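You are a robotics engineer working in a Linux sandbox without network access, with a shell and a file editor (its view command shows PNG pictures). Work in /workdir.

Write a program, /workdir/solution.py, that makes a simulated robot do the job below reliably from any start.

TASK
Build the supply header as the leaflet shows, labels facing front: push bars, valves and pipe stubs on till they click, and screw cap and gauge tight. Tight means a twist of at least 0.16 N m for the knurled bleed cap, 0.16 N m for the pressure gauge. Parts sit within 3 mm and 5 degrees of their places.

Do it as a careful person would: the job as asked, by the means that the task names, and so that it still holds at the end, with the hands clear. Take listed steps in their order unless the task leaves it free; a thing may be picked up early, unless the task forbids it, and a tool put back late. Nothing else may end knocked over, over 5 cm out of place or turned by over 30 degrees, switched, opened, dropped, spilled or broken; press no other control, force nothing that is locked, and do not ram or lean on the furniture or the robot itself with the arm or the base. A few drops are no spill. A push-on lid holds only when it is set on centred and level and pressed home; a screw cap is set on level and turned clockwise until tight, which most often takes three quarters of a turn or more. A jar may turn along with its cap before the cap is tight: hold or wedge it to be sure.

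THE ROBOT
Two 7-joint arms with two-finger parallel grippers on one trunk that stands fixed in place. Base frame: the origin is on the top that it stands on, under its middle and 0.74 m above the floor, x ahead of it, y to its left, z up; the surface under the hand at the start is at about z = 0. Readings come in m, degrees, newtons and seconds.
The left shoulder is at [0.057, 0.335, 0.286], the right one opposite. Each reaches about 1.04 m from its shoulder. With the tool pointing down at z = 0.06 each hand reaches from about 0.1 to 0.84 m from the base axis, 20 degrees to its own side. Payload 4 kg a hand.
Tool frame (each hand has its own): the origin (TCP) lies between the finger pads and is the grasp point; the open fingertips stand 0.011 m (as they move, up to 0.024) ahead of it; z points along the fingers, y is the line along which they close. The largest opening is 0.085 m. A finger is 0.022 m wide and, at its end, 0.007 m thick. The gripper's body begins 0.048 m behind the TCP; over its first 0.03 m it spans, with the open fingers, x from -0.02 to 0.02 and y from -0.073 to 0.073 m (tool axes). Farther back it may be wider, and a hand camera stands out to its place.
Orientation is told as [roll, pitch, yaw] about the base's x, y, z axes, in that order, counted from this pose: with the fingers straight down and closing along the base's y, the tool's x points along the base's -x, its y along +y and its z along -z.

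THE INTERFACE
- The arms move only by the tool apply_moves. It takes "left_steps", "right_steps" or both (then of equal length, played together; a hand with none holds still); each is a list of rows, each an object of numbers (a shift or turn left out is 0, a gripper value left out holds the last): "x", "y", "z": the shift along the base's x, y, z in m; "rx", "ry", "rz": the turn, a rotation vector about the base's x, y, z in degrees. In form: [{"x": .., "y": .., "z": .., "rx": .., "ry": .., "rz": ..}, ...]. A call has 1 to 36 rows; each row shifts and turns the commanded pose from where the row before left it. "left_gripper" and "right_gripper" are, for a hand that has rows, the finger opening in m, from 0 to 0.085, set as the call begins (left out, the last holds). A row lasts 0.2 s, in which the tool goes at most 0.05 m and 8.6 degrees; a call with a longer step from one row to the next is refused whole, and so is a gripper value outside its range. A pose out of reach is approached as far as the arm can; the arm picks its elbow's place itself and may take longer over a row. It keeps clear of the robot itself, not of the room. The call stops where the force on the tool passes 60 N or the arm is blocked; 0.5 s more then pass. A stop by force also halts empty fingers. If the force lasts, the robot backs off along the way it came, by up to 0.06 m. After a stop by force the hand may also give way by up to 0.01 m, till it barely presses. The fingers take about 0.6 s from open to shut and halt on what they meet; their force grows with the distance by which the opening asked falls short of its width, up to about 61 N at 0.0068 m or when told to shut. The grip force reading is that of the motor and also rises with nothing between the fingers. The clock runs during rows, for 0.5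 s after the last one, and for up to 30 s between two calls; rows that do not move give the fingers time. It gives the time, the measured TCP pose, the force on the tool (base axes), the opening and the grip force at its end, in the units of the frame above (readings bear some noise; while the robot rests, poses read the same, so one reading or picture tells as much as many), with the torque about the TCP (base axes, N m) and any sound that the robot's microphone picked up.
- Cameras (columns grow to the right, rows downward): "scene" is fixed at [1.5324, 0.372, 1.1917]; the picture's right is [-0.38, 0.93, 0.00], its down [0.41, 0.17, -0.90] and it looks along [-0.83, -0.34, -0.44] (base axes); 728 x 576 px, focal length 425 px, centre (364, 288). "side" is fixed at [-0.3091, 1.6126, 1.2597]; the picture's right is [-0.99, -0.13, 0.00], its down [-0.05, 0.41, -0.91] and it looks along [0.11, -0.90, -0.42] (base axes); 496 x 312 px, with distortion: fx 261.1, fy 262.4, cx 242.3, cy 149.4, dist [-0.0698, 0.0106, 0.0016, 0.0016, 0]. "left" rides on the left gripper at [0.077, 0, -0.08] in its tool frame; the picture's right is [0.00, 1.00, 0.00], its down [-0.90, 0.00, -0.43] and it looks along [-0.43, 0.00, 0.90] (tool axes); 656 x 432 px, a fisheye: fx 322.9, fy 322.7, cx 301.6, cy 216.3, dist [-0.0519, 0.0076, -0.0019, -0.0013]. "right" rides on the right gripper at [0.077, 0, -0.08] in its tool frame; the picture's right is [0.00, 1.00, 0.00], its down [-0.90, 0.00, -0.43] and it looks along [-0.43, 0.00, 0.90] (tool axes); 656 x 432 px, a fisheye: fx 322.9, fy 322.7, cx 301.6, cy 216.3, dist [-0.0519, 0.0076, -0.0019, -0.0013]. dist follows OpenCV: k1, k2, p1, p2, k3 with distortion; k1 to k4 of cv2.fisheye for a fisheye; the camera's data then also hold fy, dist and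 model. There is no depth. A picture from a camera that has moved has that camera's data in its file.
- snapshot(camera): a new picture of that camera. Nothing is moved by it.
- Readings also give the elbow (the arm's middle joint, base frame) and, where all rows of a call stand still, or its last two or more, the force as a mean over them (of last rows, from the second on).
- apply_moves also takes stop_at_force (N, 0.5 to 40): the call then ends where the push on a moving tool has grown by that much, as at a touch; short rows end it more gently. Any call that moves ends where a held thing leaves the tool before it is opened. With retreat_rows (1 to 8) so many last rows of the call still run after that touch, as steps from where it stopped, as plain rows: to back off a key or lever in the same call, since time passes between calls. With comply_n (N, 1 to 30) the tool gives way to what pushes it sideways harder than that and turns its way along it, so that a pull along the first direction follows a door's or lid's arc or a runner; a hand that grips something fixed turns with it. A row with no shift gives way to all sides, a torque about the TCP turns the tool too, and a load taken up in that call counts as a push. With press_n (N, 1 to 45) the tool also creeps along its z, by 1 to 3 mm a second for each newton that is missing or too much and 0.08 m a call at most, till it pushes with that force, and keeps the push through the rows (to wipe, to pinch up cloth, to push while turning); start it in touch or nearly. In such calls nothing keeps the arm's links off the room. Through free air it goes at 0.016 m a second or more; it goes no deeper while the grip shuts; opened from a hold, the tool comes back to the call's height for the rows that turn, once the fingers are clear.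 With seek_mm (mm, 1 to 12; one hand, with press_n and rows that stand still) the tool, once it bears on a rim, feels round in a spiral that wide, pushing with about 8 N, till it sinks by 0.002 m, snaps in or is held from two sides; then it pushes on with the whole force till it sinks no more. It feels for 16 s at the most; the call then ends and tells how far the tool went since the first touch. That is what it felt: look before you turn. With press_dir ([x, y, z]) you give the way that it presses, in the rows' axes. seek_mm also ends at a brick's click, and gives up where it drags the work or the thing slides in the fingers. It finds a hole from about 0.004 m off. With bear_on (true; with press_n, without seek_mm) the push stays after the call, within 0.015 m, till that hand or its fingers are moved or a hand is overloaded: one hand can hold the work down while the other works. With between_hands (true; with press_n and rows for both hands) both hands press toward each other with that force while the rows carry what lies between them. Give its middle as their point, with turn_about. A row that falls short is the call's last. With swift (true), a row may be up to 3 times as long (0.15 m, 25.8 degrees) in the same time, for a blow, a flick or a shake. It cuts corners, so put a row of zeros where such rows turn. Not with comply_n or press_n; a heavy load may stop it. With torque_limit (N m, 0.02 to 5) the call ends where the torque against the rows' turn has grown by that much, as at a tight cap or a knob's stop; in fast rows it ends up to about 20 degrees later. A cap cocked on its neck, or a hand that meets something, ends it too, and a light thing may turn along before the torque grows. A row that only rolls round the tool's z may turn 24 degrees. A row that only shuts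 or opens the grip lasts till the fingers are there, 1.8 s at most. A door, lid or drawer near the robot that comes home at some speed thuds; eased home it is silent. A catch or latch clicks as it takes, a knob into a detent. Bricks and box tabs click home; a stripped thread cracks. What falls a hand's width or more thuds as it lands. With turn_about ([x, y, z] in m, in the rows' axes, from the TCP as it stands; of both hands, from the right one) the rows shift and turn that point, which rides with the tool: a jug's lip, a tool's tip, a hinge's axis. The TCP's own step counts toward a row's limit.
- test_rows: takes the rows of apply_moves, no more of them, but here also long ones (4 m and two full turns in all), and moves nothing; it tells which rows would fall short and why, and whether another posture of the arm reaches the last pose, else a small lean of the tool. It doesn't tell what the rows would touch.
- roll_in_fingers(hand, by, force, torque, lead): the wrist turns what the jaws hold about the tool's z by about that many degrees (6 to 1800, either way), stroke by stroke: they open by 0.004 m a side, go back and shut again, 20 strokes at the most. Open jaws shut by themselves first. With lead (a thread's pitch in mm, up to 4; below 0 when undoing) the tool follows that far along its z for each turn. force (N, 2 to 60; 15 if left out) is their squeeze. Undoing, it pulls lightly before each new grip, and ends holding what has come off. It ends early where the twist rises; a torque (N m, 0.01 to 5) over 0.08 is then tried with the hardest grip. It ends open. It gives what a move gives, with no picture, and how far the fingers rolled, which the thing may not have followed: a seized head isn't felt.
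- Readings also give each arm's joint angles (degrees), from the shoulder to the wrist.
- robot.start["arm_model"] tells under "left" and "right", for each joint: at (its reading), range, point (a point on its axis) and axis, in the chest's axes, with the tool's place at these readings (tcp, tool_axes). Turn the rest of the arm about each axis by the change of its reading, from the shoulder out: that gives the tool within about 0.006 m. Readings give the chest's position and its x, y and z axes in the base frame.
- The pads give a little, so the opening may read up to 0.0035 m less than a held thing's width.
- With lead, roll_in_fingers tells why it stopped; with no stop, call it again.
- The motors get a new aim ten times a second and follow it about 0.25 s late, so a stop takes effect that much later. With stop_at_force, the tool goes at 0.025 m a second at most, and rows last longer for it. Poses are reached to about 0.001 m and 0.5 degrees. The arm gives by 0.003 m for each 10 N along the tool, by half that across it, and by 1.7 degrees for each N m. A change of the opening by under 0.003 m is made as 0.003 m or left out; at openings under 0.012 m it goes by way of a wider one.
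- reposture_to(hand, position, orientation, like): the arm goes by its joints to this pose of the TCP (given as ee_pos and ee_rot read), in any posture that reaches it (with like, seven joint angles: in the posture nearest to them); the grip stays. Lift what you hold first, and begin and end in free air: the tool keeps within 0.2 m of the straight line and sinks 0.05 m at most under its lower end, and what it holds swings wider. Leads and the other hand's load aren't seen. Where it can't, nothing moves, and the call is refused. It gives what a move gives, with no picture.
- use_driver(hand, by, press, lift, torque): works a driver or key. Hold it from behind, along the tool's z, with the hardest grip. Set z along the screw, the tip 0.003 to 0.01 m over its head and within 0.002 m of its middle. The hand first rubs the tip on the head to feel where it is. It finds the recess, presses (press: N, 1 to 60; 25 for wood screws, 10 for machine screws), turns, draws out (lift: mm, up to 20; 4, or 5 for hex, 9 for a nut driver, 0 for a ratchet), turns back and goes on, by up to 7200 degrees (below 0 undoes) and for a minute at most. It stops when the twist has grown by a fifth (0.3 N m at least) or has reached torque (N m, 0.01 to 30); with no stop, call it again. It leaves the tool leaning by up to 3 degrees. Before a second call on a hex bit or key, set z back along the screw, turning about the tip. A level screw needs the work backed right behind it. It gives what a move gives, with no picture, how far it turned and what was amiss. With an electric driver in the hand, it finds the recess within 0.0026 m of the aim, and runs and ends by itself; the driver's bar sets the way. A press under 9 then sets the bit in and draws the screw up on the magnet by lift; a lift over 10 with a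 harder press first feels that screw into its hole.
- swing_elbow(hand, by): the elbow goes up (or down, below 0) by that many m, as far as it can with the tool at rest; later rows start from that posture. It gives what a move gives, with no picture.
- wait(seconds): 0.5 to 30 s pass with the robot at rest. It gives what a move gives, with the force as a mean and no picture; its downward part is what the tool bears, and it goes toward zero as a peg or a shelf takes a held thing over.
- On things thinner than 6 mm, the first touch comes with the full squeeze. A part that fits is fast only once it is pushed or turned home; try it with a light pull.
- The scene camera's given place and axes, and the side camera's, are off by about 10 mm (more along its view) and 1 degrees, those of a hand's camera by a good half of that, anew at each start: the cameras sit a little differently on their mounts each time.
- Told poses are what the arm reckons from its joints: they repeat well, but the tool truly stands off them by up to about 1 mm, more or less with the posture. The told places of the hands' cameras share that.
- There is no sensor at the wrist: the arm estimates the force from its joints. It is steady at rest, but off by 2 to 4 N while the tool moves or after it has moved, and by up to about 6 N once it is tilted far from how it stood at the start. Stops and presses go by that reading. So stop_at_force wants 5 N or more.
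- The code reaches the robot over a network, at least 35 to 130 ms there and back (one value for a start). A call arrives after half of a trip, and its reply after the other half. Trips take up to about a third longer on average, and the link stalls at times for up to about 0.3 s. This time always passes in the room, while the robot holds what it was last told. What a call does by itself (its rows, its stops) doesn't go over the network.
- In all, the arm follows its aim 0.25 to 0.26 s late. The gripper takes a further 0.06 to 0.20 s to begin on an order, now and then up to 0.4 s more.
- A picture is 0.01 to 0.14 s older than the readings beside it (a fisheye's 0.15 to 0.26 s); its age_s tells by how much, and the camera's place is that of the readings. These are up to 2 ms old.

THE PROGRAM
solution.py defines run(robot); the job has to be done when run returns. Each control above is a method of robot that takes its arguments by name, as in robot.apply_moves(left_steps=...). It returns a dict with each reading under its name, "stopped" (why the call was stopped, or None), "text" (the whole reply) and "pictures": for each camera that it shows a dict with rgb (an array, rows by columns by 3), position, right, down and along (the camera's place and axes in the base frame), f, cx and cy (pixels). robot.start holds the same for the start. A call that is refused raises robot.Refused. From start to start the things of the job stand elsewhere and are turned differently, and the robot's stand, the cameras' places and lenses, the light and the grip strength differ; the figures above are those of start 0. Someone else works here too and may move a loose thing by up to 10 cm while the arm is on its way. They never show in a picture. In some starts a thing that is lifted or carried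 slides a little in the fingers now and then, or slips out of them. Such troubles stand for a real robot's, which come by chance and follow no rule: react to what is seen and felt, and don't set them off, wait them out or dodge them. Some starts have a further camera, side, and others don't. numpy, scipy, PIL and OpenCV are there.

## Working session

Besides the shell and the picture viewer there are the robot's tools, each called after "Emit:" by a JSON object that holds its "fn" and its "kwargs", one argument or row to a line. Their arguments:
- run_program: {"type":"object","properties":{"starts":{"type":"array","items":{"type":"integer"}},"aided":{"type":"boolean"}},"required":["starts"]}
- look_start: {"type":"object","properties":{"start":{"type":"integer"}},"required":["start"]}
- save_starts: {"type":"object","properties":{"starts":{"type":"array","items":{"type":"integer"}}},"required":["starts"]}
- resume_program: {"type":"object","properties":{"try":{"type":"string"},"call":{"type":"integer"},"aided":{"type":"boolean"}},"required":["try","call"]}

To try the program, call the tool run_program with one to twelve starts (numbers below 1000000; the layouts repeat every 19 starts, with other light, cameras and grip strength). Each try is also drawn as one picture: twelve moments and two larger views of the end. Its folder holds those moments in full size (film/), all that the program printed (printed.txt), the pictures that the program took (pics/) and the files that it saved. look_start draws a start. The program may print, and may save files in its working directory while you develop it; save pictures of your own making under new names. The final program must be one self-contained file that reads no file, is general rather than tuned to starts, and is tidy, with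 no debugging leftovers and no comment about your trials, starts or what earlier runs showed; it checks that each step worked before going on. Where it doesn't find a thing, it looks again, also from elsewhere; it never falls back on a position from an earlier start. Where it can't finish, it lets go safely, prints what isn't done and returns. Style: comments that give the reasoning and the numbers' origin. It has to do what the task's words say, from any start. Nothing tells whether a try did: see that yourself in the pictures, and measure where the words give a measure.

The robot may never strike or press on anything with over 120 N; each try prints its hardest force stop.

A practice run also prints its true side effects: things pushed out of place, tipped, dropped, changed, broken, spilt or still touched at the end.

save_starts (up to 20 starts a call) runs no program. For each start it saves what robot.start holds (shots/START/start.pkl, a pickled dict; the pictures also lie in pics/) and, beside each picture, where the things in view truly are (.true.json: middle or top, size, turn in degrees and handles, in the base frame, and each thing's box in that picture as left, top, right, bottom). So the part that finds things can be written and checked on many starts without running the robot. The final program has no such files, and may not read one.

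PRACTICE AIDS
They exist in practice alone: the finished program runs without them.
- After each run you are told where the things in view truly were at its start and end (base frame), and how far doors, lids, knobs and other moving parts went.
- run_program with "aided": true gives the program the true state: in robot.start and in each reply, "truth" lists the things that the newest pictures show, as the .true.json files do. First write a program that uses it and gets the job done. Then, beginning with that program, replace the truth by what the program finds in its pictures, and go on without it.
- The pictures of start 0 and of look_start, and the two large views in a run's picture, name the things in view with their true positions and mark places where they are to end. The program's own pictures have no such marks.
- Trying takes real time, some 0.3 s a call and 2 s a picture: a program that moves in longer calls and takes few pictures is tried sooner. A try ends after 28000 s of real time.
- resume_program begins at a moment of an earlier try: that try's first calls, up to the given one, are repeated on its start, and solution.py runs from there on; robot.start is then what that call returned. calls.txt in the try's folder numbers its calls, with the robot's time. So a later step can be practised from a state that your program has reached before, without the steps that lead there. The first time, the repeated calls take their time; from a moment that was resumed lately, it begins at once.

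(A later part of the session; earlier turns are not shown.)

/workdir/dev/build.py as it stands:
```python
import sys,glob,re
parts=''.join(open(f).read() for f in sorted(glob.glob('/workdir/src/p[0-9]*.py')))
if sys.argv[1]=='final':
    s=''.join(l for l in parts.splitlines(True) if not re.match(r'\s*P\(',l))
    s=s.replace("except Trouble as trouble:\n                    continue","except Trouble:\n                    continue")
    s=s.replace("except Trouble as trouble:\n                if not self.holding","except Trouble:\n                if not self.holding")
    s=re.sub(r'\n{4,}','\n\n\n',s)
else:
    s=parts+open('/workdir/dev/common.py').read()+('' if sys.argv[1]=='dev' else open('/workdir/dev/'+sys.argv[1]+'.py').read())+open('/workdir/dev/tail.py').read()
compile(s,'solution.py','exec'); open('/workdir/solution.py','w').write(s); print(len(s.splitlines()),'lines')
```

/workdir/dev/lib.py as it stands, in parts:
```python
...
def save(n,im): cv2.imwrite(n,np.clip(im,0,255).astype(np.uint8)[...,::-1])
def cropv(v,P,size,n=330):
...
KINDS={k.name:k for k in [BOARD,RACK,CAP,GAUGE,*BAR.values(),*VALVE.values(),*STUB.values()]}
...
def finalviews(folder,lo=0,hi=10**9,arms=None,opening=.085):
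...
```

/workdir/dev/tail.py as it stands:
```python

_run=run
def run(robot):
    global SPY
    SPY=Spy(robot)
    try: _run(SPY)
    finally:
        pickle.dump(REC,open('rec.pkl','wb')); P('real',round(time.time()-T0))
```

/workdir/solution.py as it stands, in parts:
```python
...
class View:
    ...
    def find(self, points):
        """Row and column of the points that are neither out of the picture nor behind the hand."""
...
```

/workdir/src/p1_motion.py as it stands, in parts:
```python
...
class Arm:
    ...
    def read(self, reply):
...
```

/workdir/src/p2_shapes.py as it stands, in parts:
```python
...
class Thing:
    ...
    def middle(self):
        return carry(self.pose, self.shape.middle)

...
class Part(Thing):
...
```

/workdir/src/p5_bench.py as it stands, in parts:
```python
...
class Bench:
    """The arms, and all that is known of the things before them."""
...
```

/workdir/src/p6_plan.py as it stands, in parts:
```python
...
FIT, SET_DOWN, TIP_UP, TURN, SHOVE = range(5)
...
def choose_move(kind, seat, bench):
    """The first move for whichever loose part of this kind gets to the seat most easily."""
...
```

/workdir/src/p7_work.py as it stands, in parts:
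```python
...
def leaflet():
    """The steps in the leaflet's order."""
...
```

View /tmp/a.png

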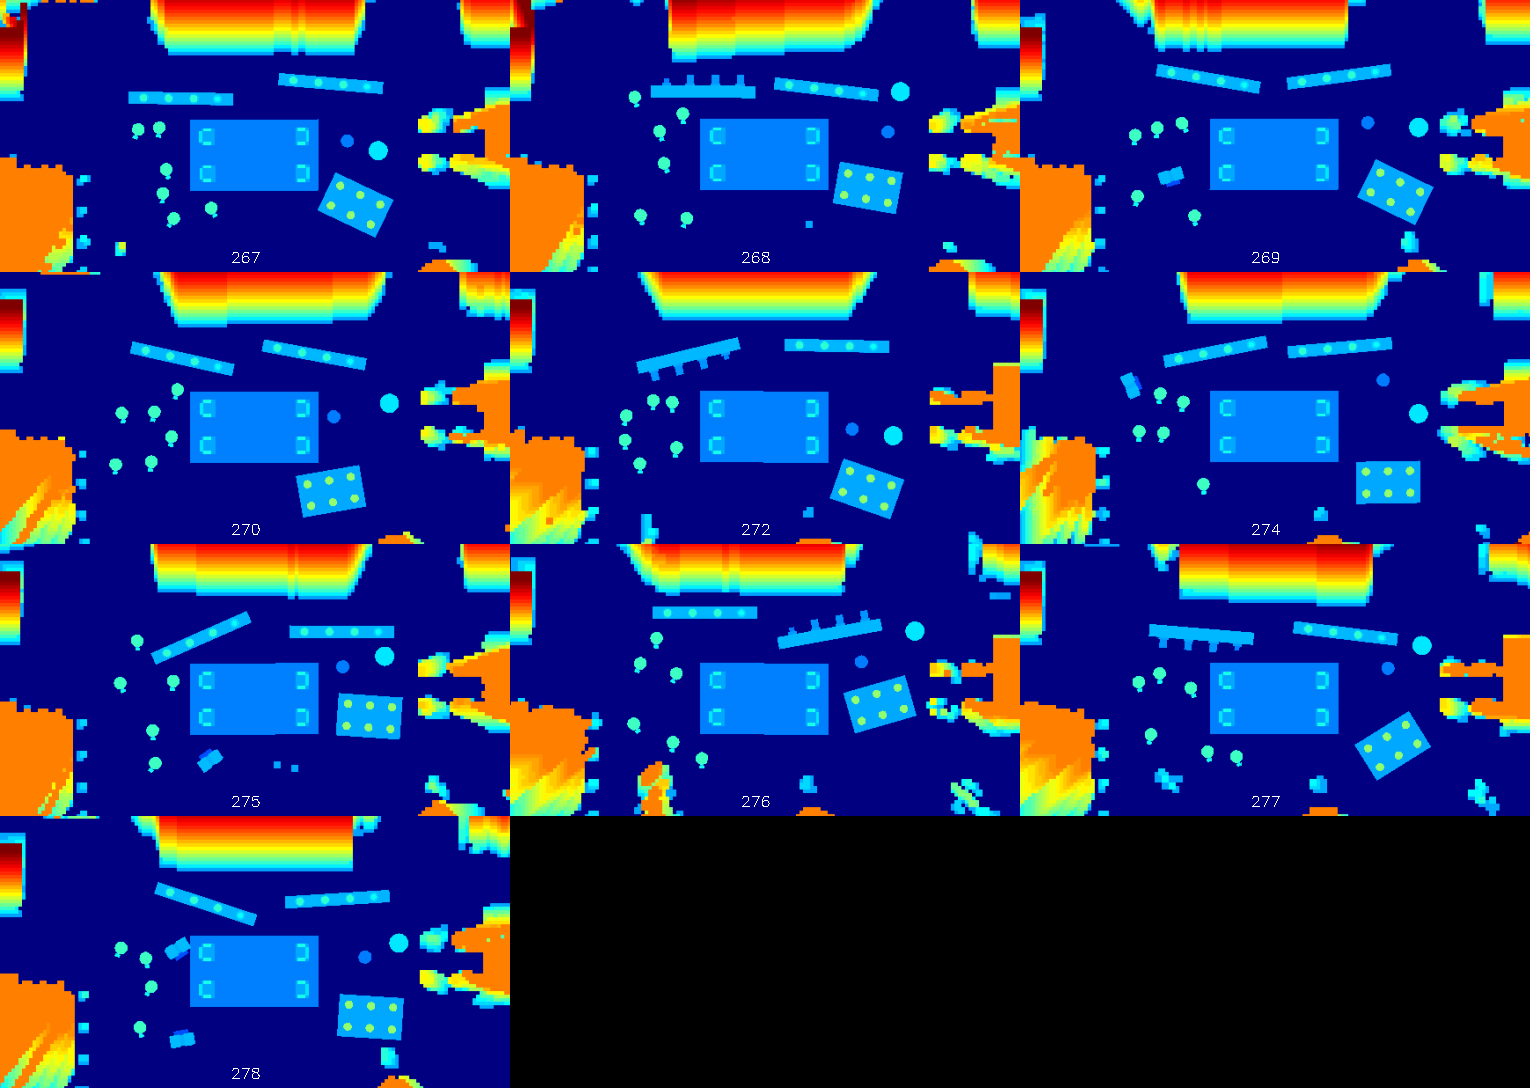

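```bash
cd /workdir; export OMP_NUM_THREADS=1 OPENBLAS_NUM_THREADS=1
cat > /tmp/h14.py <<'EOF'
exec(open('/workdir/dev/lib.py').read())
D=pickle.load(open(f'/tmp/maps{sys.argv[1]}.pkl','rb')); names='FIT SET TIP TURN SHOVE'.split()
for st,(A,N,y,parts) in D.items():
    for tag,H in (('old',A),('new',N)):
        class Rb: start=pickle.load(open(f'/workdir/shots/{st}/start.pkl','rb'))
        B=Bench(Rb); T=[Part(KINDS[n],p) for n,p in parts]; B.board,B.loose,B.clutter=T[0],T[1:],H; B.arms[0].parked=True; line=[]
        steps=leaflet()[:2]; lv={p.kind:round(p.middle[2]/.006) for p in B.loose}
        for s in sorted(steps,key=lambda s:-lv[s.kind]):
            seat=B.board.pose@s.offset
            for k in range(5):
                try: m=choose_move(s.kind,seat,B)
                except Trouble as e: line.append('TROUBLE '+str(e)); break
                line.append(f"{s.kind.name[0]}:{names[m.how]}/{m.arm.name[0]}/{m.cost:.1f}"+(f"@{m.goal[:2,3].round(2)}" if m.how in(1,2) else ''))
                m.part.pose=m.goal
                if m.how==FIT: B.loose.remove(m.part); B.fitted.append(m.part); break
        print(st,tag,' '.join(line),flush=True)
EOF
(timeout 500 python3 /tmp/h14.py 0 > /tmp/o0.txt 2>&1 & timeout 500 python3 /tmp/h14.py 1 > /tmp/o1.txt 2>&1; wait); cat /tmp/o0.txt /tmp/o1.txt
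```

```text
268 old b:FIT/l/4.0 r:SET/l/12.4@[0.47 0.19] r:TIP/l/4.0@[0.46 0.19] r:FIT/l/2.1
268 new b:FIT/l/4.0 r:SET/l/12.4@[0.47 0.19] r:TIP/l/4.0@[0.46 0.19] r:FIT/l/2.1
276 old r:FIT/l/1.2 b:TIP/l/4.9@[ 0.4  -0.05] b:FIT/l/1.4
276 new r:FIT/l/1.2 b:TIP/l/4.9@[ 0.4  -0.05] b:FIT/l/1.4
267 old r:FIT/l/1.8 b:FIT/l/4.7
267 new r:FIT/l/1.8 b:FIT/l/4.7
270 old r:FIT/l/3.5 b:FIT/r/5.4
270 new r:FIT/l/3.5 b:FIT/r/5.4
275 old r:FIT/l/1.4 b:FIT/l/4.2
275 new r:FIT/l/1.4 b:FIT/l/4.2
272 old b:FIT/l/1.2 r:SET/l/9.5@[ 0.37 -0.13] r:TIP/r/1.0@[ 0.38 -0.14] r:FIT/l/0.7
272 new b:FIT/l/1.2 r:SET/l/9.5@[ 0.37 -0.13] r:TIP/r/1.0@[ 0.38 -0.14] r:FIT/l/0.7
277 old b:FIT/l/1.2 r:SET/l/10.0@[0.45 0.41] r:TIP/l/1.0@[0.45 0.4 ] r:FIT/l/0.8
277 new b:FIT/l/1.2 r:SET/l/10.7@[0.47 0.37] r:TIP/l/3.2@[0.47 0.37] r:FIT/l/2.3
269 old r:FIT/l/1.9 b:FIT/r/5.3
269 new r:FIT/l/1.9 b:FIT/r/5.3
274 old r:FIT/l/0.7 b:FIT/l/0.7
274 new r:FIT/l/0.7 b:FIT/l/0.7
278 old r:FIT/l/2.0 b:FIT/r/5.2
278 new r:FIT/l/2.0 b:FIT/r/5.2
```

```bash
cd /workdir; python3 dev/build.py final; python3 /tmp/unused.py solution.py; diff dev/keep/solution_027.py solution.py; cp solution.py dev/keep/solution_033.py; rm -rf dev/keep/src_033; cp -r src dev/keep/src_033; md5sum solution.py
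```

```text
2092 lines
long lines []
triple blanks []
io []
545c545,546
<     wrist = [lathe([(-100, 78), (-310, 80)], BLACK), block((-56, -30), (-19, 19), (-119, -81), BLACK)]
---
>     # The wrist's bending joint is 310 mm behind the TCP, and its housing reaches about its radius farther.
>     wrist = [lathe([(-100, 78), (-350, 80)], BLACK), block((-56, -30), (-19, 19), (-119, -81), BLACK)]
1104c1105
<     heights, rise = np.zeros(bare.shape), np.zeros(bare.shape[1])
---
>     heights, rise, climb = np.zeros(bare.shape), np.zeros(bare.shape[1]), step / np.tan(np.radians(29))
1106c1107
<         rise = np.where(bare[row], 0, rise + step / np.tan(np.radians(29)))
---
>         rise = np.where(bare[row], 0, rise + climb)
1116a1118,1124
>     # A leaflet's upper corners overhang table that is seen from the side, and so have been carved away.
>     # Its slope is carried on from its foot, from 0.05 m up: lower down, that may be a shadow beside a part.
>     leaflet &= ground[..., 0] > 0.25    # they stand beyond the work; anything white this side of it is the floor
>     patches = ndimage.label(leaflet & (heights > step))[0]
>     sheets = np.isin(patches, patches[leaflet & (heights > UNSEEN)])
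>     slope = climb * np.cumsum(np.maximum.accumulate(sheets), axis=0)
>     heights = np.maximum(heights, slope * ((slope > 0.05) & (slope < TALLEST + climb)))
e4537185e9fa15d68082f930fd5e3d6a  solution.py
```

Emit:
{"fn": "run_program", "kwargs": {
  "starts": [277,279,280,281,282,283,284,285,286,287,288,289]
}}

```text
start 277: the program ran to its end; ended at 943 s after 442 calls; force stops 0; side effects: none; picture: runs/035_start277/film.png
truly, at the start (base frame, m): hot header bar middle [0.4, 0.266, 0.013], turned -95.0 degrees; cold header bar middle [0.414, -0.062, 0.025], turned -97.0 degrees; knurled bleed cap middle [0.334, -0.159, 0.009], turned 177.0 degrees; pressure gauge middle [0.386, -0.236, 0.018], turned -93.0 degrees; red valve middle [0.285, 0.287, 0.027], turned -70.0 degrees; red valve middle [0.318, 0.36, 0.027], turned -86.0 degrees; red valve middle [0.298, 0.407, 0.027], turned -81.0 degrees; red pipe stub middle [0.153, -0.114, 0.041], turned -58.0 degrees; red pipe stub middle [0.179, -0.157, 0.041], turned -58.0 degrees; red pipe stub middle [0.206, -0.199, 0.041], turned -58.0 degrees; blue valve middle [0.129, 0.184, 0.027], turned -69.0 degrees; blue valve middle [0.14, 0.25, 0.027], turned -77.0 degrees; blue valve middle [0.179, 0.381, 0.027], turned -101.0 degrees; blue pipe stub middle [0.11, -0.141, 0.041], turned -58.0 degrees; blue pipe stub middle [0.137, -0.183, 0.041], turned -58.0 degrees; blue pipe stub middle [0.163, -0.226, 0.041], turned -58.0 degrees
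truly, at the end (base frame, m): hot header bar middle [0.307, 0.1, 0.049], turned -90.0 degrees; cold header bar middle [0.223, 0.1, 0.049], turned -90.0 degrees; knurled bleed cap middle [0.307, 0.017, 0.065], turned -151.0 degrees; pressure gauge middle [0.223, 0.017, 0.073], turned -31.0 degrees; red valve middle [0.303, 0.071, 0.082], turned -90.0 degrees; red valve middle [0.303, 0.128, 0.082], turned -91.0 degrees; red valve middle [0.303, 0.185, 0.082], turned -91.0 degrees; red pipe stub middle [0.308, 0.184, 0.125], turned 20.0 degrees; red pipe stub middle [0.307, 0.128, 0.125], turned -44.0 degrees; red pipe stub middle [0.308, 0.07, 0.125], turned -28.0 degrees; blue valve middle [0.219, 0.128, 0.082], turned -91.0 degrees; blue valve middle [0.219, 0.185, 0.082], turned -90.0 degrees; blue valve middle [0.219, 0.071, 0.082], turned -90.0 degrees; blue pipe stub middle [0.223, 0.071, 0.125], turned -41.0 degrees; blue pipe stub middle [0.223, 0.128, 0.125], turned -59.0 degrees; blue pipe stub middle [0.223, 0.185, 0.125], turned -104.0 degrees

start 279: the program ran to its end; ended at 1081 s after 524 calls; force stops 1, the hardest at 60 N; side effects: none; picture: runs/035_start279/film.png
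truly, at the start (base frame, m): hot header bar middle [0.417, 0.494, 0.025], turned -84.0 degrees; cold header bar middle [0.458, 0.173, 0.025], turned -87.0 degrees; knurled bleed cap middle [0.294, 0.097, 0.009], turned 50.0 degrees; pressure gauge middle [0.26, -0.017, 0.018], turned -79.0 degrees; red valve middle [0.341, 0.489, 0.027], turned -81.0 degrees; red valve middle [0.306, 0.565, 0.027], turned -74.0 degrees; red valve middle [0.331, 0.621, 0.027], turned -89.0 degrees; red pipe stub middle [0.152, 0.159, 0.041], turned -79.0 degrees; red pipe stub middle [0.162, 0.11, 0.041], turned -79.0 degrees; red pipe stub middle [0.171, 0.061, 0.041], turned -79.0 degrees; blue valve middle [0.144, 0.497, 0.027], turned -99.0 degrees; blue valve middle [0.128, 0.547, 0.027], turned -74.0 degrees; blue valve middle [0.21, 0.563, 0.012], turned -35.0 degrees; blue pipe stub middle [0.103, 0.149, 0.041], turned -79.0 degrees; blue pipe stub middle [0.112, 0.1, 0.041], turned -79.0 degrees; blue pipe stub middle [0.122, 0.051, 0.041], turned -79.0 degrees
truly, at the end (base frame, m): hot header bar middle [0.307, 0.3, 0.049], turned -90.0 degrees; cold header bar middle [0.223, 0.3, 0.049], turned -90.0 degrees; knurled bleed cap middle [0.307, 0.217, 0.064], turned 53.0 degrees; pressure gauge middle [0.223, 0.217, 0.073], turned -80.0 degrees; red valve middle [0.303, 0.385, 0.082], turned -90.0 degrees; red valve middle [0.303, 0.328, 0.082], turned -90.0 degrees; red valve middle [0.303, 0.271, 0.082], turned -90.0 degrees; red pipe stub middle [0.307, 0.385, 0.125], turned 54.0 degrees; red pipe stub middle [0.308, 0.328, 0.125], turned 43.0 degrees; red pipe stub middle [0.308, 0.271, 0.125], turned -30.0 degrees; blue valve middle [0.219, 0.328, 0.082],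 turned -90.0 degrees; blue valve middle [0.219, 0.271, 0.082], turned -91.0 degrees; blue valve middle [0.219, 0.385, 0.082], turned -90.0 degrees; blue pipe stub middle [0.223, 0.385, 0.125], turned 12.0 degrees; blue pipe stub middle [0.223, 0.328, 0.125], turned -8.0 degrees; blue pipe stub middle [0.223, 0.271, 0.125], turned -17.0 degrees
Looking again: the red valve has slid too far in the fingers to be pushed home.

start 280: the program ran to its end; ended at 979 s after 457 calls; force stops 0; side effects: none; picture: runs/035_start280/film.png
truly, at the start (base frame, m): hot header bar middle [0.417, 0.537, 0.025], turned -86.0 degrees; cold header bar middle [0.425, 0.272, 0.025], turned -84.0 degrees; knurled bleed cap middle [0.357, 0.178, 0.009], turned -89.0 degrees; pressure gauge middle [0.283, 0.18, 0.018], turned -162.0 degrees; red valve middle [0.288, 0.571, 0.012], turned -144.0 degrees; red valve middle [0.365, 0.692, 0.027], turned -108.0 degrees; red valve middle [0.296, 0.651, 0.027], turned -64.0 degrees; red pipe stub middle [0.178, 0.207, 0.041], turned -124.0 degrees; red pipe stub middle [0.151, 0.165, 0.041], turned -124.0 degrees; red pipe stub middle [0.123, 0.123, 0.041], turned -124.0 degrees; blue valve middle [0.145, 0.587, 0.027], turned -83.0 degrees; blue valve middle [0.238, 0.644, 0.027], turned -94.0 degrees; blue valve middle [0.111, 0.695, 0.027], turned -110.0 degrees; blue pipe stub middle [0.137, 0.234, 0.041], turned -124.0 degrees; blue pipe stub middle [0.109, 0.192, 0.041], turned -124.0 degrees; blue pipe stub middle [0.081, 0.151, 0.041], turned -124.0 degrees
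truly, at the end (base frame, m): hot header bar middle [0.307, 0.4, 0.049], turned -90.0 degrees; cold header bar middle [0.223, 0.4, 0.049], turned -90.0 degrees; knurled bleed cap middle [0.307, 0.317, 0.064], turned -68.0 degrees; pressure gauge middle [0.223, 0.317, 0.073], turned -132.0 degrees; red valve middle [0.303, 0.485, 0.082], turned -90.0 degrees; red valve middle [0.303, 0.371, 0.082], turned -90.0 degrees; red valve middle [0.303, 0.428, 0.082], turned -91.0 degrees; red pipe stub middle [0.307, 0.486, 0.125], turned -6.0 degrees; red pipe stub middle [0.307, 0.428, 0.125], turned -7.0 degrees; red pipe stub middle [0.307, 0.371, 0.125], turned -64.0 degrees; blue valve middle [0.219, 0.372, 0.082], turned -92.0 degrees; blue valve middle [0.219, 0.485, 0.082], turned -90.0 degrees; blue valve middle [0.219, 0.428, 0.082], turned -90.0 degrees; blue pipe stub middle [0.223, 0.486, 0.125], turned 13.0 degrees; blue pipe stub middle [0.223, 0.429, 0.125], turned 41.0 degrees; blue pipe stub middle [0.223, 0.373, 0.125], turned -28.0 degrees

start 281: the program ran to its end; ended at 1034 s after 500 calls; force stops 0; side effects: none; picture: runs/035_start281/film.png
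truly, at the start (base frame, m): hot header bar middle [0.415, 0.161, 0.025], turned -74.0 degrees; cold header bar middle [0.427, -0.131, 0.025], turned -97.0 degrees; knurled bleed cap middle [0.368, -0.15, 0.009], turned -89.0 degrees; pressure gauge middle [0.378, -0.287, 0.018], turned -87.0 degrees; red valve middle [0.309, 0.219, 0.012], turned -121.0 degrees; red valve middle [0.332, 0.318, 0.027], turned -91.0 degrees; red valve middle [0.29, 0.369, 0.027], turned -87.0 degrees; red pipe stub middle [0.289, -0.134, 0.041], turned -89.0 degrees; red pipe stub middle [0.29, -0.184, 0.041], turned -89.0 degrees; red pipe stub middle [0.291, -0.234, 0.041], turned -89.0 degrees; blue valve middle [0.114, 0.242, 0.027], turned -54.0 degrees; blue valve middle [0.133, 0.178, 0.027], turned -119.0 degrees; blue valve middle [0.174, 0.33, 0.027], turned -71.0 degrees; blue pipe stub middle [0.239, -0.135, 0.041], turned -89.0 degrees; blue pipe stub middle [0.24, -0.185, 0.041], turned -89.0 degrees; blue pipe stub middle [0.241, -0.235, 0.041], turned -89.0 degrees
truly, at the end (base frame, m): hot header bar middle [0.307, 0.05, 0.049], turned -90.0 degrees; cold header bar middle [0.223, 0.05, 0.049], turned -90.0 degrees; knurled bleed cap middle [0.307, -0.033, 0.065], turned -74.0 degrees; pressure gauge middle [0.223, -0.033, 0.073], turned -34.0 degrees; red valve middle [0.303, 0.135, 0.082], turned -90.0 degrees; red valve middle [0.303, 0.021, 0.082], turned -92.0 degrees; red valve middle [0.302, 0.078, 0.082], turned -90.0 degrees; red pipe stub middle [0.307, 0.021, 0.125], turned -76.0 degrees; red pipe stub middle [0.307, 0.078, 0.125], turned -85.0 degrees; red pipe stub middle [0.307, 0.135, 0.125], turned -132.0 degrees; blue valve middle [0.219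, 0.135, 0.082], turned -89.0 degrees; blue valve middle [0.219, 0.021, 0.082], turned -90.0 degrees; blue valve middle [0.218, 0.078, 0.082], turned -92.0 degrees; blue pipe stub middle [0.223, 0.078, 0.125], turned -72.0 degrees; blue pipe stub middle [0.223, 0.021, 0.125], turned -71.0 degrees; blue pipe stub middle [0.223, 0.135, 0.125], turned -81.0 degrees

start 282: the program ran to its end; ended at 1710 s after 861 calls; force stops 0; side effects: none; picture: runs/035_start282/film.png
truly, at the start (base frame, m): hot header bar middle [0.396, 0.346, 0.025], turned -70.0 degrees; cold header bar middle [0.405, 0.066, 0.025], turned -86.0 degrees; knurled bleed cap middle [0.345, -0.053, 0.009], turned -95.0 degrees; pressure gauge middle [0.418, -0.118, 0.018], turned -63.0 degrees; red valve middle [0.303, 0.397, 0.027], turned -82.0 degrees; red valve middle [0.284, 0.464, 0.027], turned -100.0 degrees; red valve middle [0.342, 0.517, 0.012], turned -85.0 degrees; red pipe stub middle [0.272, -0.027, 0.041], turned -123.0 degrees; red pipe stub middle [0.244, -0.069, 0.041], turned -123.0 degrees; red pipe stub middle [0.217, -0.111, 0.041], turned -123.0 degrees; blue valve middle [0.132, 0.395, 0.027], turned -110.0 degrees; blue valve middle [0.175, 0.454, 0.027], turned -93.0 degrees; blue valve middle [0.237, 0.511, 0.027], turned -82.0 degrees; blue pipe stub middle [0.23, 0.0, 0.041], turned -123.0 degrees; blue pipe stub middle [0.202, -0.042, 0.041], turned -123.0 degrees; blue pipe stub middle [0.175, -0.084, 0.041], turned -123.0 degrees
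truly, at the end (base frame, m): hot header bar middle [0.307, 0.2, 0.049], turned -90.0 degrees; cold header bar middle [0.223, 0.2, 0.049], turned -90.0 degrees; knurled bleed cap middle [0.307, 0.117, 0.065], turned -44.0 degrees; pressure gauge middle [0.223, 0.117, 0.073], turned -17.0 degrees; red valve middle [0.303, 0.285, 0.082], turned -89.0 degrees; red valve middle [0.302, 0.171, 0.082], turned -90.0 degrees; red valve middle [0.302, 0.228, 0.082], turned -89.0 degrees; red pipe stub middle [0.307, 0.171, 0.125], turned -88.0 degrees; red pipe stub middle [0.307, 0.228, 0.125], turned -107.0 degrees; red pipe stub middle [0.308, 0.285, 0.125], turned -129.0 degrees; blue valve middle [0.219, 0.285, 0.082], turned -90.0 degrees; blue valve middle [0.219, 0.228, 0.082], turned -91.0 degrees; blue valve middle [0.219, 0.171, 0.082], turned -91.0 degrees; blue pipe stub middle [0.224, 0.285, 0.125], turned -81.0 degrees; blue pipe stub middle [0.223, 0.228, 0.125], turned -89.0 degrees; blue pipe stub middle [0.223, 0.17, 0.125], turned -59.0 degrees
Looking again: left arm: stopped in row 7 (left hand): the held thing left the tool; the commanded pose is now the measured one.
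Looking again: the red valve has slid too far in the fingers to be pushed home.
Looking again: left arm: stopped in row 1 (left hand): the held thing left the tool; the commanded pose is now the measured one.
Looking again: a blue valve is no longer where it was.
Looking again: left arm: stopped in row 10 (left hand): the held thing left the tool; the commanded pose is now the measured one.

start 283: the program ran to its end; ended at 937 s after 437 calls; force stops 0; side effects: none; picture: runs/035_start283/film.png
truly, at the start (base frame, m): hot header bar middle [0.44, 0.442, 0.025], turned -90.0 degrees; cold header bar middle [0.4, 0.19, 0.025], turned -88.0 degrees; knurled bleed cap middle [0.348, 0.066, 0.009], turned -84.0 degrees; pressure gauge middle [0.319, -0.008, 0.018], turned -111.0 degrees; red valve middle [0.375, 0.509, 0.012], turned -9.0 degrees; red valve middle [0.373, 0.584, 0.027], turned -123.0 degrees; red valve middle [0.3, 0.541, 0.027], turned -88.0 degrees; red pipe stub middle [0.252, 0.089, 0.041], turned -97.0 degrees; red pipe stub middle [0.247, 0.039, 0.041], turned -97.0 degrees; red pipe stub middle [0.241, -0.011, 0.041], turned -97.0 degrees; blue valve middle [0.103, 0.459, 0.027], turned -82.0 degrees; blue valve middle [0.242, 0.483, 0.027], turned -107.0 degrees; blue valve middle [0.152, 0.626, 0.012], turned 53.0 degrees; blue pipe stub middle [0.203, 0.094, 0.041], turned -97.0 degrees; blue pipe stub middle [0.197, 0.045, 0.041], turned -97.0 degrees; blue pipe stub middle [0.191, -0.005, 0.041], turned -97.0 degrees
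truly, at the end (base frame, m): hot header bar middle [0.307, 0.3, 0.049], turned -90.0 degrees; cold header bar middle [0.223, 0.3, 0.049], turned -90.0 degrees; knurled bleed cap middle [0.307, 0.217, 0.064], turned -85.0 degrees; pressure gauge middle [0.223, 0.217, 0.073], turned -81.0 degrees; red valve middle [0.303, 0.385, 0.082], turned -90.0 degrees; red valve middle [0.303, 0.328, 0.082], turned -91.0 degrees; red pipe stub middle [0.308, 0.385, 0.125], turned -8.0 degrees; red pipe stub middle [0.307, 0.328, 0.125], turned -95.0 degrees; blue valve middle [0.219, 0.328, 0.082], turned -89.0 degrees; blue valve middle [0.218, 0.271, 0.082], turned -92.0 degrees; blue valve middle [0.219, 0.385, 0.082], turned -90.0 degrees; blue pipe stub middle [0.224, 0.385, 0.125], turned -23.0 degrees; blue pipe stub middle [0.223, 0.328, 0.125], turned -8.0 degrees; blue pipe stub middle [0.223, 0.271, 0.125], turned -23.0 degrees; long divider middle [0.115, 0.836, 0.028], turned 0.0 degrees; short divider middle [0.115, 0.801, 0.028], turned 0.0 degrees

start 284: the program ran to its end; ended at 961 s after 466 calls; force stops 0; side effects: none; picture: runs/035_start284/film.png
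truly, at the start (base frame, m): hot header bar middle [0.403, 0.598, 0.025], turned -74.0 degrees; cold header bar middle [0.424, 0.347, 0.025], turned -111.0 degrees; knurled bleed cap middle [0.317, 0.183, 0.009], turned -122.0 degrees; pressure gauge middle [0.408, 0.102, 0.018], turned -129.0 degrees; red valve middle [0.319, 0.576, 0.027], turned -95.0 degrees; red valve middle [0.312, 0.632, 0.027], turned -104.0 degrees; red valve middle [0.289, 0.688, 0.027], turned -68.0 degrees; red pipe stub middle [0.234, 0.166, 0.041], turned -116.0 degrees; red pipe stub middle [0.212, 0.122, 0.041], turned -116.0 degrees; red pipe stub middle [0.19, 0.077, 0.041], turned -116.0 degrees; blue valve middle [0.123, 0.516, 0.027], turned -61.0 degrees; blue valve middle [0.24, 0.59, 0.027], turned -89.0 degrees; blue valve middle [0.115, 0.589, 0.027], turned -57.0 degrees; blue pipe stub middle [0.189, 0.189, 0.041], turned -116.0 degrees; blue pipe stub middle [0.167, 0.144, 0.041], turned -116.0 degrees; blue pipe stub middle [0.145, 0.099, 0.041], turned -116.0 degrees
truly, at the end (base frame, m): hot header bar middle [0.307, 0.4, 0.049], turned -90.0 degrees; cold header bar middle [0.223, 0.4, 0.049], turned -90.0 degrees; knurled bleed cap middle [0.307, 0.317, 0.064], turned -90.0 degrees; pressure gauge middle [0.223, 0.317, 0.073], turned -98.0 degrees; red valve middle [0.303, 0.485, 0.082], turned -89.0 degrees; red valve middle [0.303, 0.371, 0.082], turned -92.0 degrees; red valve middle [0.303, 0.428, 0.082], turned -91.0 degrees; red pipe stub middle [0.307, 0.428, 0.125], turned -26.0 degrees; red pipe stub middle [0.307, 0.485, 0.125], turned -18.0 degrees; red pipe stub middle [0.307, 0.371, 0.125], turned -38.0 degrees; blue valve middle [0.219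, 0.485, 0.082], turned -89.0 degrees; blue valve middle [0.219, 0.428, 0.082], turned -90.0 degrees; blue valve middle [0.218, 0.371, 0.082], turned -90.0 degrees; blue pipe stub middle [0.224, 0.485, 0.125], turned -19.0 degrees; blue pipe stub middle [0.223, 0.428, 0.125], turned 56.0 degrees; blue pipe stub middle [0.223, 0.371, 0.125], turned -30.0 degrees
Looking again: a red bar is no longer where it was.

start 285: the program ran to its end; ended at 906 s after 430 calls; force stops 0; side effects: none; picture: runs/035_start285/film.png
truly, at the start (base frame, m): hot header bar middle [0.414, 0.428, 0.025], turned -94.0 degrees; cold header bar middle [0.425, 0.166, 0.025], turned -81.0 degrees; knurled bleed cap middle [0.349, 0.123, 0.009], turned -80.0 degrees; pressure gauge middle [0.307, -0.03, 0.018], turned 30.0 degrees; red valve middle [0.345, 0.481, 0.027], turned -78.0 degrees; red valve middle [0.352, 0.55, 0.027], turned -85.0 degrees; red valve middle [0.328, 0.61, 0.027], turned -88.0 degrees; red pipe stub middle [0.146, 0.166, 0.041], turned -53.0 degrees; red pipe stub middle [0.176, 0.125, 0.041], turned -53.0 degrees; red pipe stub middle [0.206, 0.085, 0.041], turned -53.0 degrees; blue valve middle [0.141, 0.509, 0.027], turned -106.0 degrees; blue valve middle [0.232, 0.488, 0.027], turned -83.0 degrees; blue valve middle [0.13, 0.562, 0.012], turned -79.0 degrees; blue pipe stub middle [0.106, 0.136, 0.041], turned -53.0 degrees; blue pipe stub middle [0.136, 0.096, 0.041], turned -53.0 degrees; blue pipe stub middle [0.166, 0.055, 0.041], turned -53.0 degrees
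truly, at the end (base frame, m): hot header bar middle [0.307, 0.3, 0.049], turned -90.0 degrees; cold header bar middle [0.223, 0.3, 0.049], turned -90.0 degrees; knurled bleed cap middle [0.307, 0.217, 0.064], turned -122.0 degrees; pressure gauge middle [0.223, 0.217, 0.073], turned 18.0 degrees; red valve middle [0.303, 0.271, 0.082], turned -90.0 degrees; red valve middle [0.303, 0.328, 0.082], turned -91.0 degrees; red valve middle [0.303, 0.385, 0.082], turned -91.0 degrees; red pipe stub middle [0.307, 0.385, 0.125], turned 63.0 degrees; red pipe stub middle [0.307, 0.328, 0.125], turned 58.0 degrees; red pipe stub middle [0.307, 0.271, 0.125], turned -3.0 degrees; blue valve middle [0.219, 0.328, 0.082], turned -91.0 degrees; blue valve middle [0.219, 0.271, 0.082], turned -90.0 degrees; blue valve middle [0.219, 0.385, 0.082], turned -89.0 degrees; blue pipe stub middle [0.223, 0.385, 0.125], turned 34.0 degrees; blue pipe stub middle [0.223, 0.328, 0.125], turned 2.0 degrees; blue pipe stub middle [0.223, 0.271, 0.125], turned -9.0 degrees

start 286: the program ran to its end; ended at 993 s after 466 calls; force stops 1, the hardest at 60 N; side effects: none; picture: runs/035_start286/film.png
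truly, at the start (base frame, m): hot header bar middle [0.394, 0.567, 0.025], turned -91.0 degrees; cold header bar middle [0.427, 0.226, 0.025], turned -95.0 degrees; knurled bleed cap middle [0.296, 0.188, 0.009], turned -113.0 degrees; pressure gauge middle [0.274, 0.118, 0.018], turned -94.0 degrees; red valve middle [0.173, 0.608, 0.027], turned -95.0 degrees; red valve middle [0.319, 0.666, 0.027], turned -111.0 degrees; red valve middle [0.323, 0.616, 0.027], turned -96.0 degrees; red pipe stub middle [0.195, 0.204, 0.041], turned -115.0 degrees; red pipe stub middle [0.173, 0.159, 0.041], turned -115.0 degrees; red pipe stub middle [0.152, 0.114, 0.041], turned -115.0 degrees; blue valve middle [0.14, 0.496, 0.027], turned -64.0 degrees; blue valve middle [0.228, 0.599, 0.027], turned -77.0 degrees; blue valve middle [0.117, 0.586, 0.027], turned -124.0 degrees; blue pipe stub middle [0.15, 0.226, 0.041], turned -115.0 degrees; blue pipe stub middle [0.128, 0.181, 0.041], turned -115.0 degrees; blue pipe stub middle [0.107, 0.136, 0.041], turned -115.0 degrees
truly, at the end (base frame, m): hot header bar middle [0.307, 0.4, 0.049], turned -90.0 degrees; cold header bar middle [0.223, 0.4, 0.049], turned -90.0 degrees; knurled bleed cap middle [0.307, 0.317, 0.064], turned -79.0 degrees; pressure gauge middle [0.223, 0.317, 0.073], turned -79.0 degrees; red valve middle [0.303, 0.371, 0.082], turned -90.0 degrees; red valve middle [0.303, 0.428, 0.082], turned -91.0 degrees; red valve middle [0.303, 0.485, 0.082], turned -91.0 degrees; red pipe stub middle [0.307, 0.485, 0.125], turned 1.0 degrees; red pipe stub middle [0.307, 0.428, 0.125], turned 12.0 degrees; red pipe stub middle [0.307, 0.371, 0.125], turned -21.0 degrees; blue valve middle [0.219, 0.485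, 0.082], turned -89.0 degrees; blue valve middle [0.219, 0.371, 0.082], turned -89.0 degrees; blue valve middle [0.219, 0.428, 0.082], turned -89.0 degrees; blue pipe stub middle [0.223, 0.485, 0.125], turned 12.0 degrees; blue pipe stub middle [0.223, 0.428, 0.125], turned 32.0 degrees; blue pipe stub middle [0.223, 0.371, 0.125], turned -29.0 degrees
Looking again: a blue stub is no longer where it was.

start 287: the program ran to its end; ended at 2050 s after 1039 calls; force stops 0; side effects: none; picture: runs/035_start287/film.png
truly, at the start (base frame, m): hot header bar middle [0.419, 0.54, 0.013], turned 89.0 degrees; cold header bar middle [0.412, 0.26, 0.025], turned -97.0 degrees; knurled bleed cap middle [0.316, 0.12, 0.009], turned -94.0 degrees; pressure gauge middle [0.407, 0.092, 0.018], turned -142.0 degrees; red valve middle [0.353, 0.585, 0.027], turned -89.0 degrees; red valve middle [0.313, 0.637, 0.027], turned -75.0 degrees; red valve middle [0.391, 0.694, 0.027], turned -78.0 degrees; red pipe stub middle [0.222, 0.21, 0.041], turned -100.0 degrees; red pipe stub middle [0.213, 0.161, 0.041], turned -100.0 degrees; red pipe stub middle [0.205, 0.112, 0.041], turned -100.0 degrees; blue valve middle [0.116, 0.578, 0.027], turned -112.0 degrees; blue valve middle [0.241, 0.627, 0.027], turned -69.0 degrees; blue valve middle [0.122, 0.681, 0.027], turned -79.0 degrees; blue pipe stub middle [0.173, 0.219, 0.041], turned -100.0 degrees; blue pipe stub middle [0.164, 0.17, 0.041], turned -100.0 degrees; blue pipe stub middle [0.156, 0.12, 0.041], turned -100.0 degrees
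truly, at the end (base frame, m): hot header bar middle [0.307, 0.4, 0.049], turned -90.0 degrees; cold header bar middle [0.223, 0.4, 0.049], turned -90.0 degrees; knurled bleed cap middle [0.307, 0.317, 0.064], turned -64.0 degrees; pressure gauge middle [0.223, 0.317, 0.073], turned -112.0 degrees; red valve middle [0.303, 0.485, 0.082], turned -91.0 degrees; red valve middle [0.303, 0.428, 0.082], turned -90.0 degrees; red valve middle [0.303, 0.371, 0.082], turned -92.0 degrees; red pipe stub middle [0.308, 0.485, 0.125], turned -25.0 degrees; red pipe stub middle [0.307, 0.428, 0.125], turned 26.0 degrees; red pipe stub middle [0.308, 0.371, 0.125], turned -21.0 degrees; blue valve middle [0.219, 0.485, 0.082], turned -91.0 degrees; blue valve middle [0.219, 0.371, 0.082], turned -89.0 degrees; blue valve middle [0.219, 0.428, 0.082], turned -90.0 degrees; blue pipe stub middle [0.224, 0.485, 0.125], turned 32.0 degrees; blue pipe stub middle [0.223, 0.428, 0.125], turned 20.0 degrees; blue pipe stub middle [0.224, 0.371, 0.125], turned 11.0 degrees
Looking again: the bleed cap does not go in.
Looking again: left arm: stopped in row 1 (left hand): the held thing left the tool; the commanded pose is now the measured one.
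Looking again: left arm: stopped in row 9 (left hand): the held thing left the tool; the commanded pose is now the measured one.
Looking again: a blue stub is no longer where it was.
Looking again: the red stub does not go in.
Looking again: the blue valve has slid too far in the fingers to be pushed home.

start 288: the program ran to its end; ended at 1125 s after 546 calls; force stops 0; side effects: none; picture: runs/035_start288/film.png
truly, at the start (base frame, m): hot header bar middle [0.437, 0.448, 0.025], turned -100.0 degrees; cold header bar middle [0.442, 0.152, 0.025], turned -82.0 degrees; knurled bleed cap middle [0.338, 0.087, 0.009], turned -29.0 degrees; pressure gauge middle [0.327, -0.028, 0.018], turned -85.0 degrees; red valve middle [0.332, 0.506, 0.027], turned -63.0 degrees; red valve middle [0.321, 0.564, 0.027], turned -94.0 degrees; red valve middle [0.305, 0.614, 0.027], turned -94.0 degrees; red pipe stub middle [0.225, 0.059, 0.041], turned -116.0 degrees; red pipe stub middle [0.203, 0.014, 0.041], turned -116.0 degrees; red pipe stub middle [0.181, -0.031, 0.041], turned -116.0 degrees; blue valve middle [0.122, 0.479, 0.027], turned -84.0 degrees; blue valve middle [0.213, 0.532, 0.012], turned -167.0 degrees; blue valve middle [0.166, 0.61, 0.027], turned -102.0 degrees; blue pipe stub middle [0.18, 0.08, 0.041], turned -116.0 degrees; blue pipe stub middle [0.158, 0.035, 0.041], turned -116.0 degrees; blue pipe stub middle [0.136, -0.01, 0.041], turned -116.0 degrees
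truly, at the end (base frame, m): hot header bar middle [0.307, 0.3, 0.049], turned -90.0 degrees; cold header bar middle [0.223, 0.3, 0.049], turned -90.0 degrees; knurled bleed cap middle [0.307, 0.217, 0.064], turned -28.0 degrees; pressure gauge middle [0.223, 0.217, 0.073], turned -56.0 degrees; red valve middle [0.303, 0.271, 0.082], turned -89.0 degrees; red valve middle [0.303, 0.328, 0.082], turned -92.0 degrees; red valve middle [0.302, 0.385, 0.082], turned -88.0 degrees; red pipe stub middle [0.307, 0.328, 0.125], turned -105.0 degrees; red pipe stub middle [0.307, 0.385, 0.125], turned 1.0 degrees; blue valve middle [0.219, 0.328, 0.082], turned -88.0 degrees; blue valve middle [0.219, 0.385, 0.082], turned -90.0 degrees; blue valve middle [0.219, 0.271, 0.082], turned -91.0 degrees; blue pipe stub middle [0.224, 0.271, 0.125], turned -19.0 degrees; blue pipe stub middle [0.224, 0.328, 0.125], turned 3.0 degrees; blue pipe stub middle [0.224, 0.385, 0.125], turned -33.0 degrees; long divider middle [0.115, 0.836, 0.028], turned 0.0 degrees
Looking again: a blue stub is no longer where it was.

start 289: the program ran to its end; ended at 882 s after 417 calls; force stops 0; side effects: none; picture: runs/035_start289/film.png
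truly, at the start (base frame, m): hot header bar middle [0.42, 0.465, 0.025], turned -103.0 degrees; cold header bar middle [0.429, 0.164, 0.025], turned -101.0 degrees; knurled bleed cap middle [0.288, 0.12, 0.009], turned -102.0 degrees; pressure gauge middle [0.319, -0.006, 0.018], turned -127.0 degrees; red valve middle [0.346, 0.477, 0.027], turned -104.0 degrees; red valve middle [0.295, 0.529, 0.027], turned -102.0 degrees; red valve middle [0.293, 0.601, 0.027], turned -82.0 degrees; red pipe stub middle [0.135, 0.18, 0.041], turned -80.0 degrees; red pipe stub middle [0.143, 0.131, 0.041], turned -80.0 degrees; red pipe stub middle [0.152, 0.081, 0.041], turned -80.0 degrees; blue valve middle [0.239, 0.49, 0.027], turned -95.0 degrees; blue valve middle [0.182, 0.535, 0.027], turned -96.0 degrees; blue valve middle [0.176, 0.616, 0.027], turned -94.0 degrees; blue pipe stub middle [0.086, 0.171, 0.041], turned -80.0 degrees; blue pipe stub middle [0.094, 0.122, 0.041], turned -80.0 degrees; blue pipe stub middle [0.103, 0.073, 0.041], turned -80.0 degrees
truly, at the end (base frame, m): hot header bar middle [0.307, 0.3, 0.049], turned -90.0 degrees; cold header bar middle [0.223, 0.3, 0.049], turned -90.0 degrees; knurled bleed cap middle [0.307, 0.217, 0.064], turned -116.0 degrees; pressure gauge middle [0.223, 0.217, 0.073], turned -112.0 degrees; red valve middle [0.303, 0.385, 0.082], turned -89.0 degrees; red valve middle [0.303, 0.328, 0.082], turned -90.0 degrees; red valve middle [0.303, 0.271, 0.082], turned -91.0 degrees; red pipe stub middle [0.307, 0.385, 0.125], turned 71.0 degrees; red pipe stub middle [0.307, 0.328, 0.125], turned 56.0 degrees; red pipe stub middle [0.307, 0.271, 0.125], turned -30.0 degrees; blue valve middle [0.219, 0.271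, 0.082], turned -90.0 degrees; blue valve middle [0.219, 0.385, 0.082], turned -90.0 degrees; blue valve middle [0.219, 0.328, 0.082], turned -91.0 degrees; blue pipe stub middle [0.223, 0.385, 0.125], turned 11.0 degrees; blue pipe stub middle [0.223, 0.271, 0.125], turned -16.0 degrees; blue pipe stub middle [0.223, 0.328, 0.125], turned -59.0 degrees
```

```bash
cd /workdir; md5sum solution.py runs/035_start289/solution.py; export OMP_NUM_THREADS=1 OPENBLAS_NUM_THREADS=1
cat > /tmp/h15.py <<'EOF'
exec(open('/workdir/dev/lib.py').read())
rows=[]
for st,y in ((283,.31),(288,.31),(282,.21),(287,.41)):
    ns=sorted(int(os.path.basename(f).split('_')[0]) for f in glob.glob(f'runs/035_start{st}/pics/*.png')) if (os:=__import__('os')) else 0
    V=finalviews(f'runs/035_start{st}',ns[-12],ns[-1]); c=np.array([.265,y,.1])
    V=[v for v in V if v.find(c[None])[0][0] and np.linalg.norm(v.pose[:3,3]-c)<.3 and v.pose[0,3]<.25][-4:]; ims=[]
    for v in V:
        im=np.ascontiguousarray(cropv(v,c,.26,340)[0]); cv2.putText(im,f'{st}: {v.n}',(3,14),0,.5,(255,255,0)); ims.append(im)
    while len(ims)<4: ims.append(np.zeros((340,340,3),np.uint8))
    rows.append(np.hstack(ims))
save('/tmp/a.png',np.vstack(rows))
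EOF
python3 /tmp/h15.py
```

```text
e4537185e9fa15d68082f930fd5e3d6a  solution.py
e4537185e9fa15d68082f930fd5e3d6a  runs/035_start289/solution.py
```

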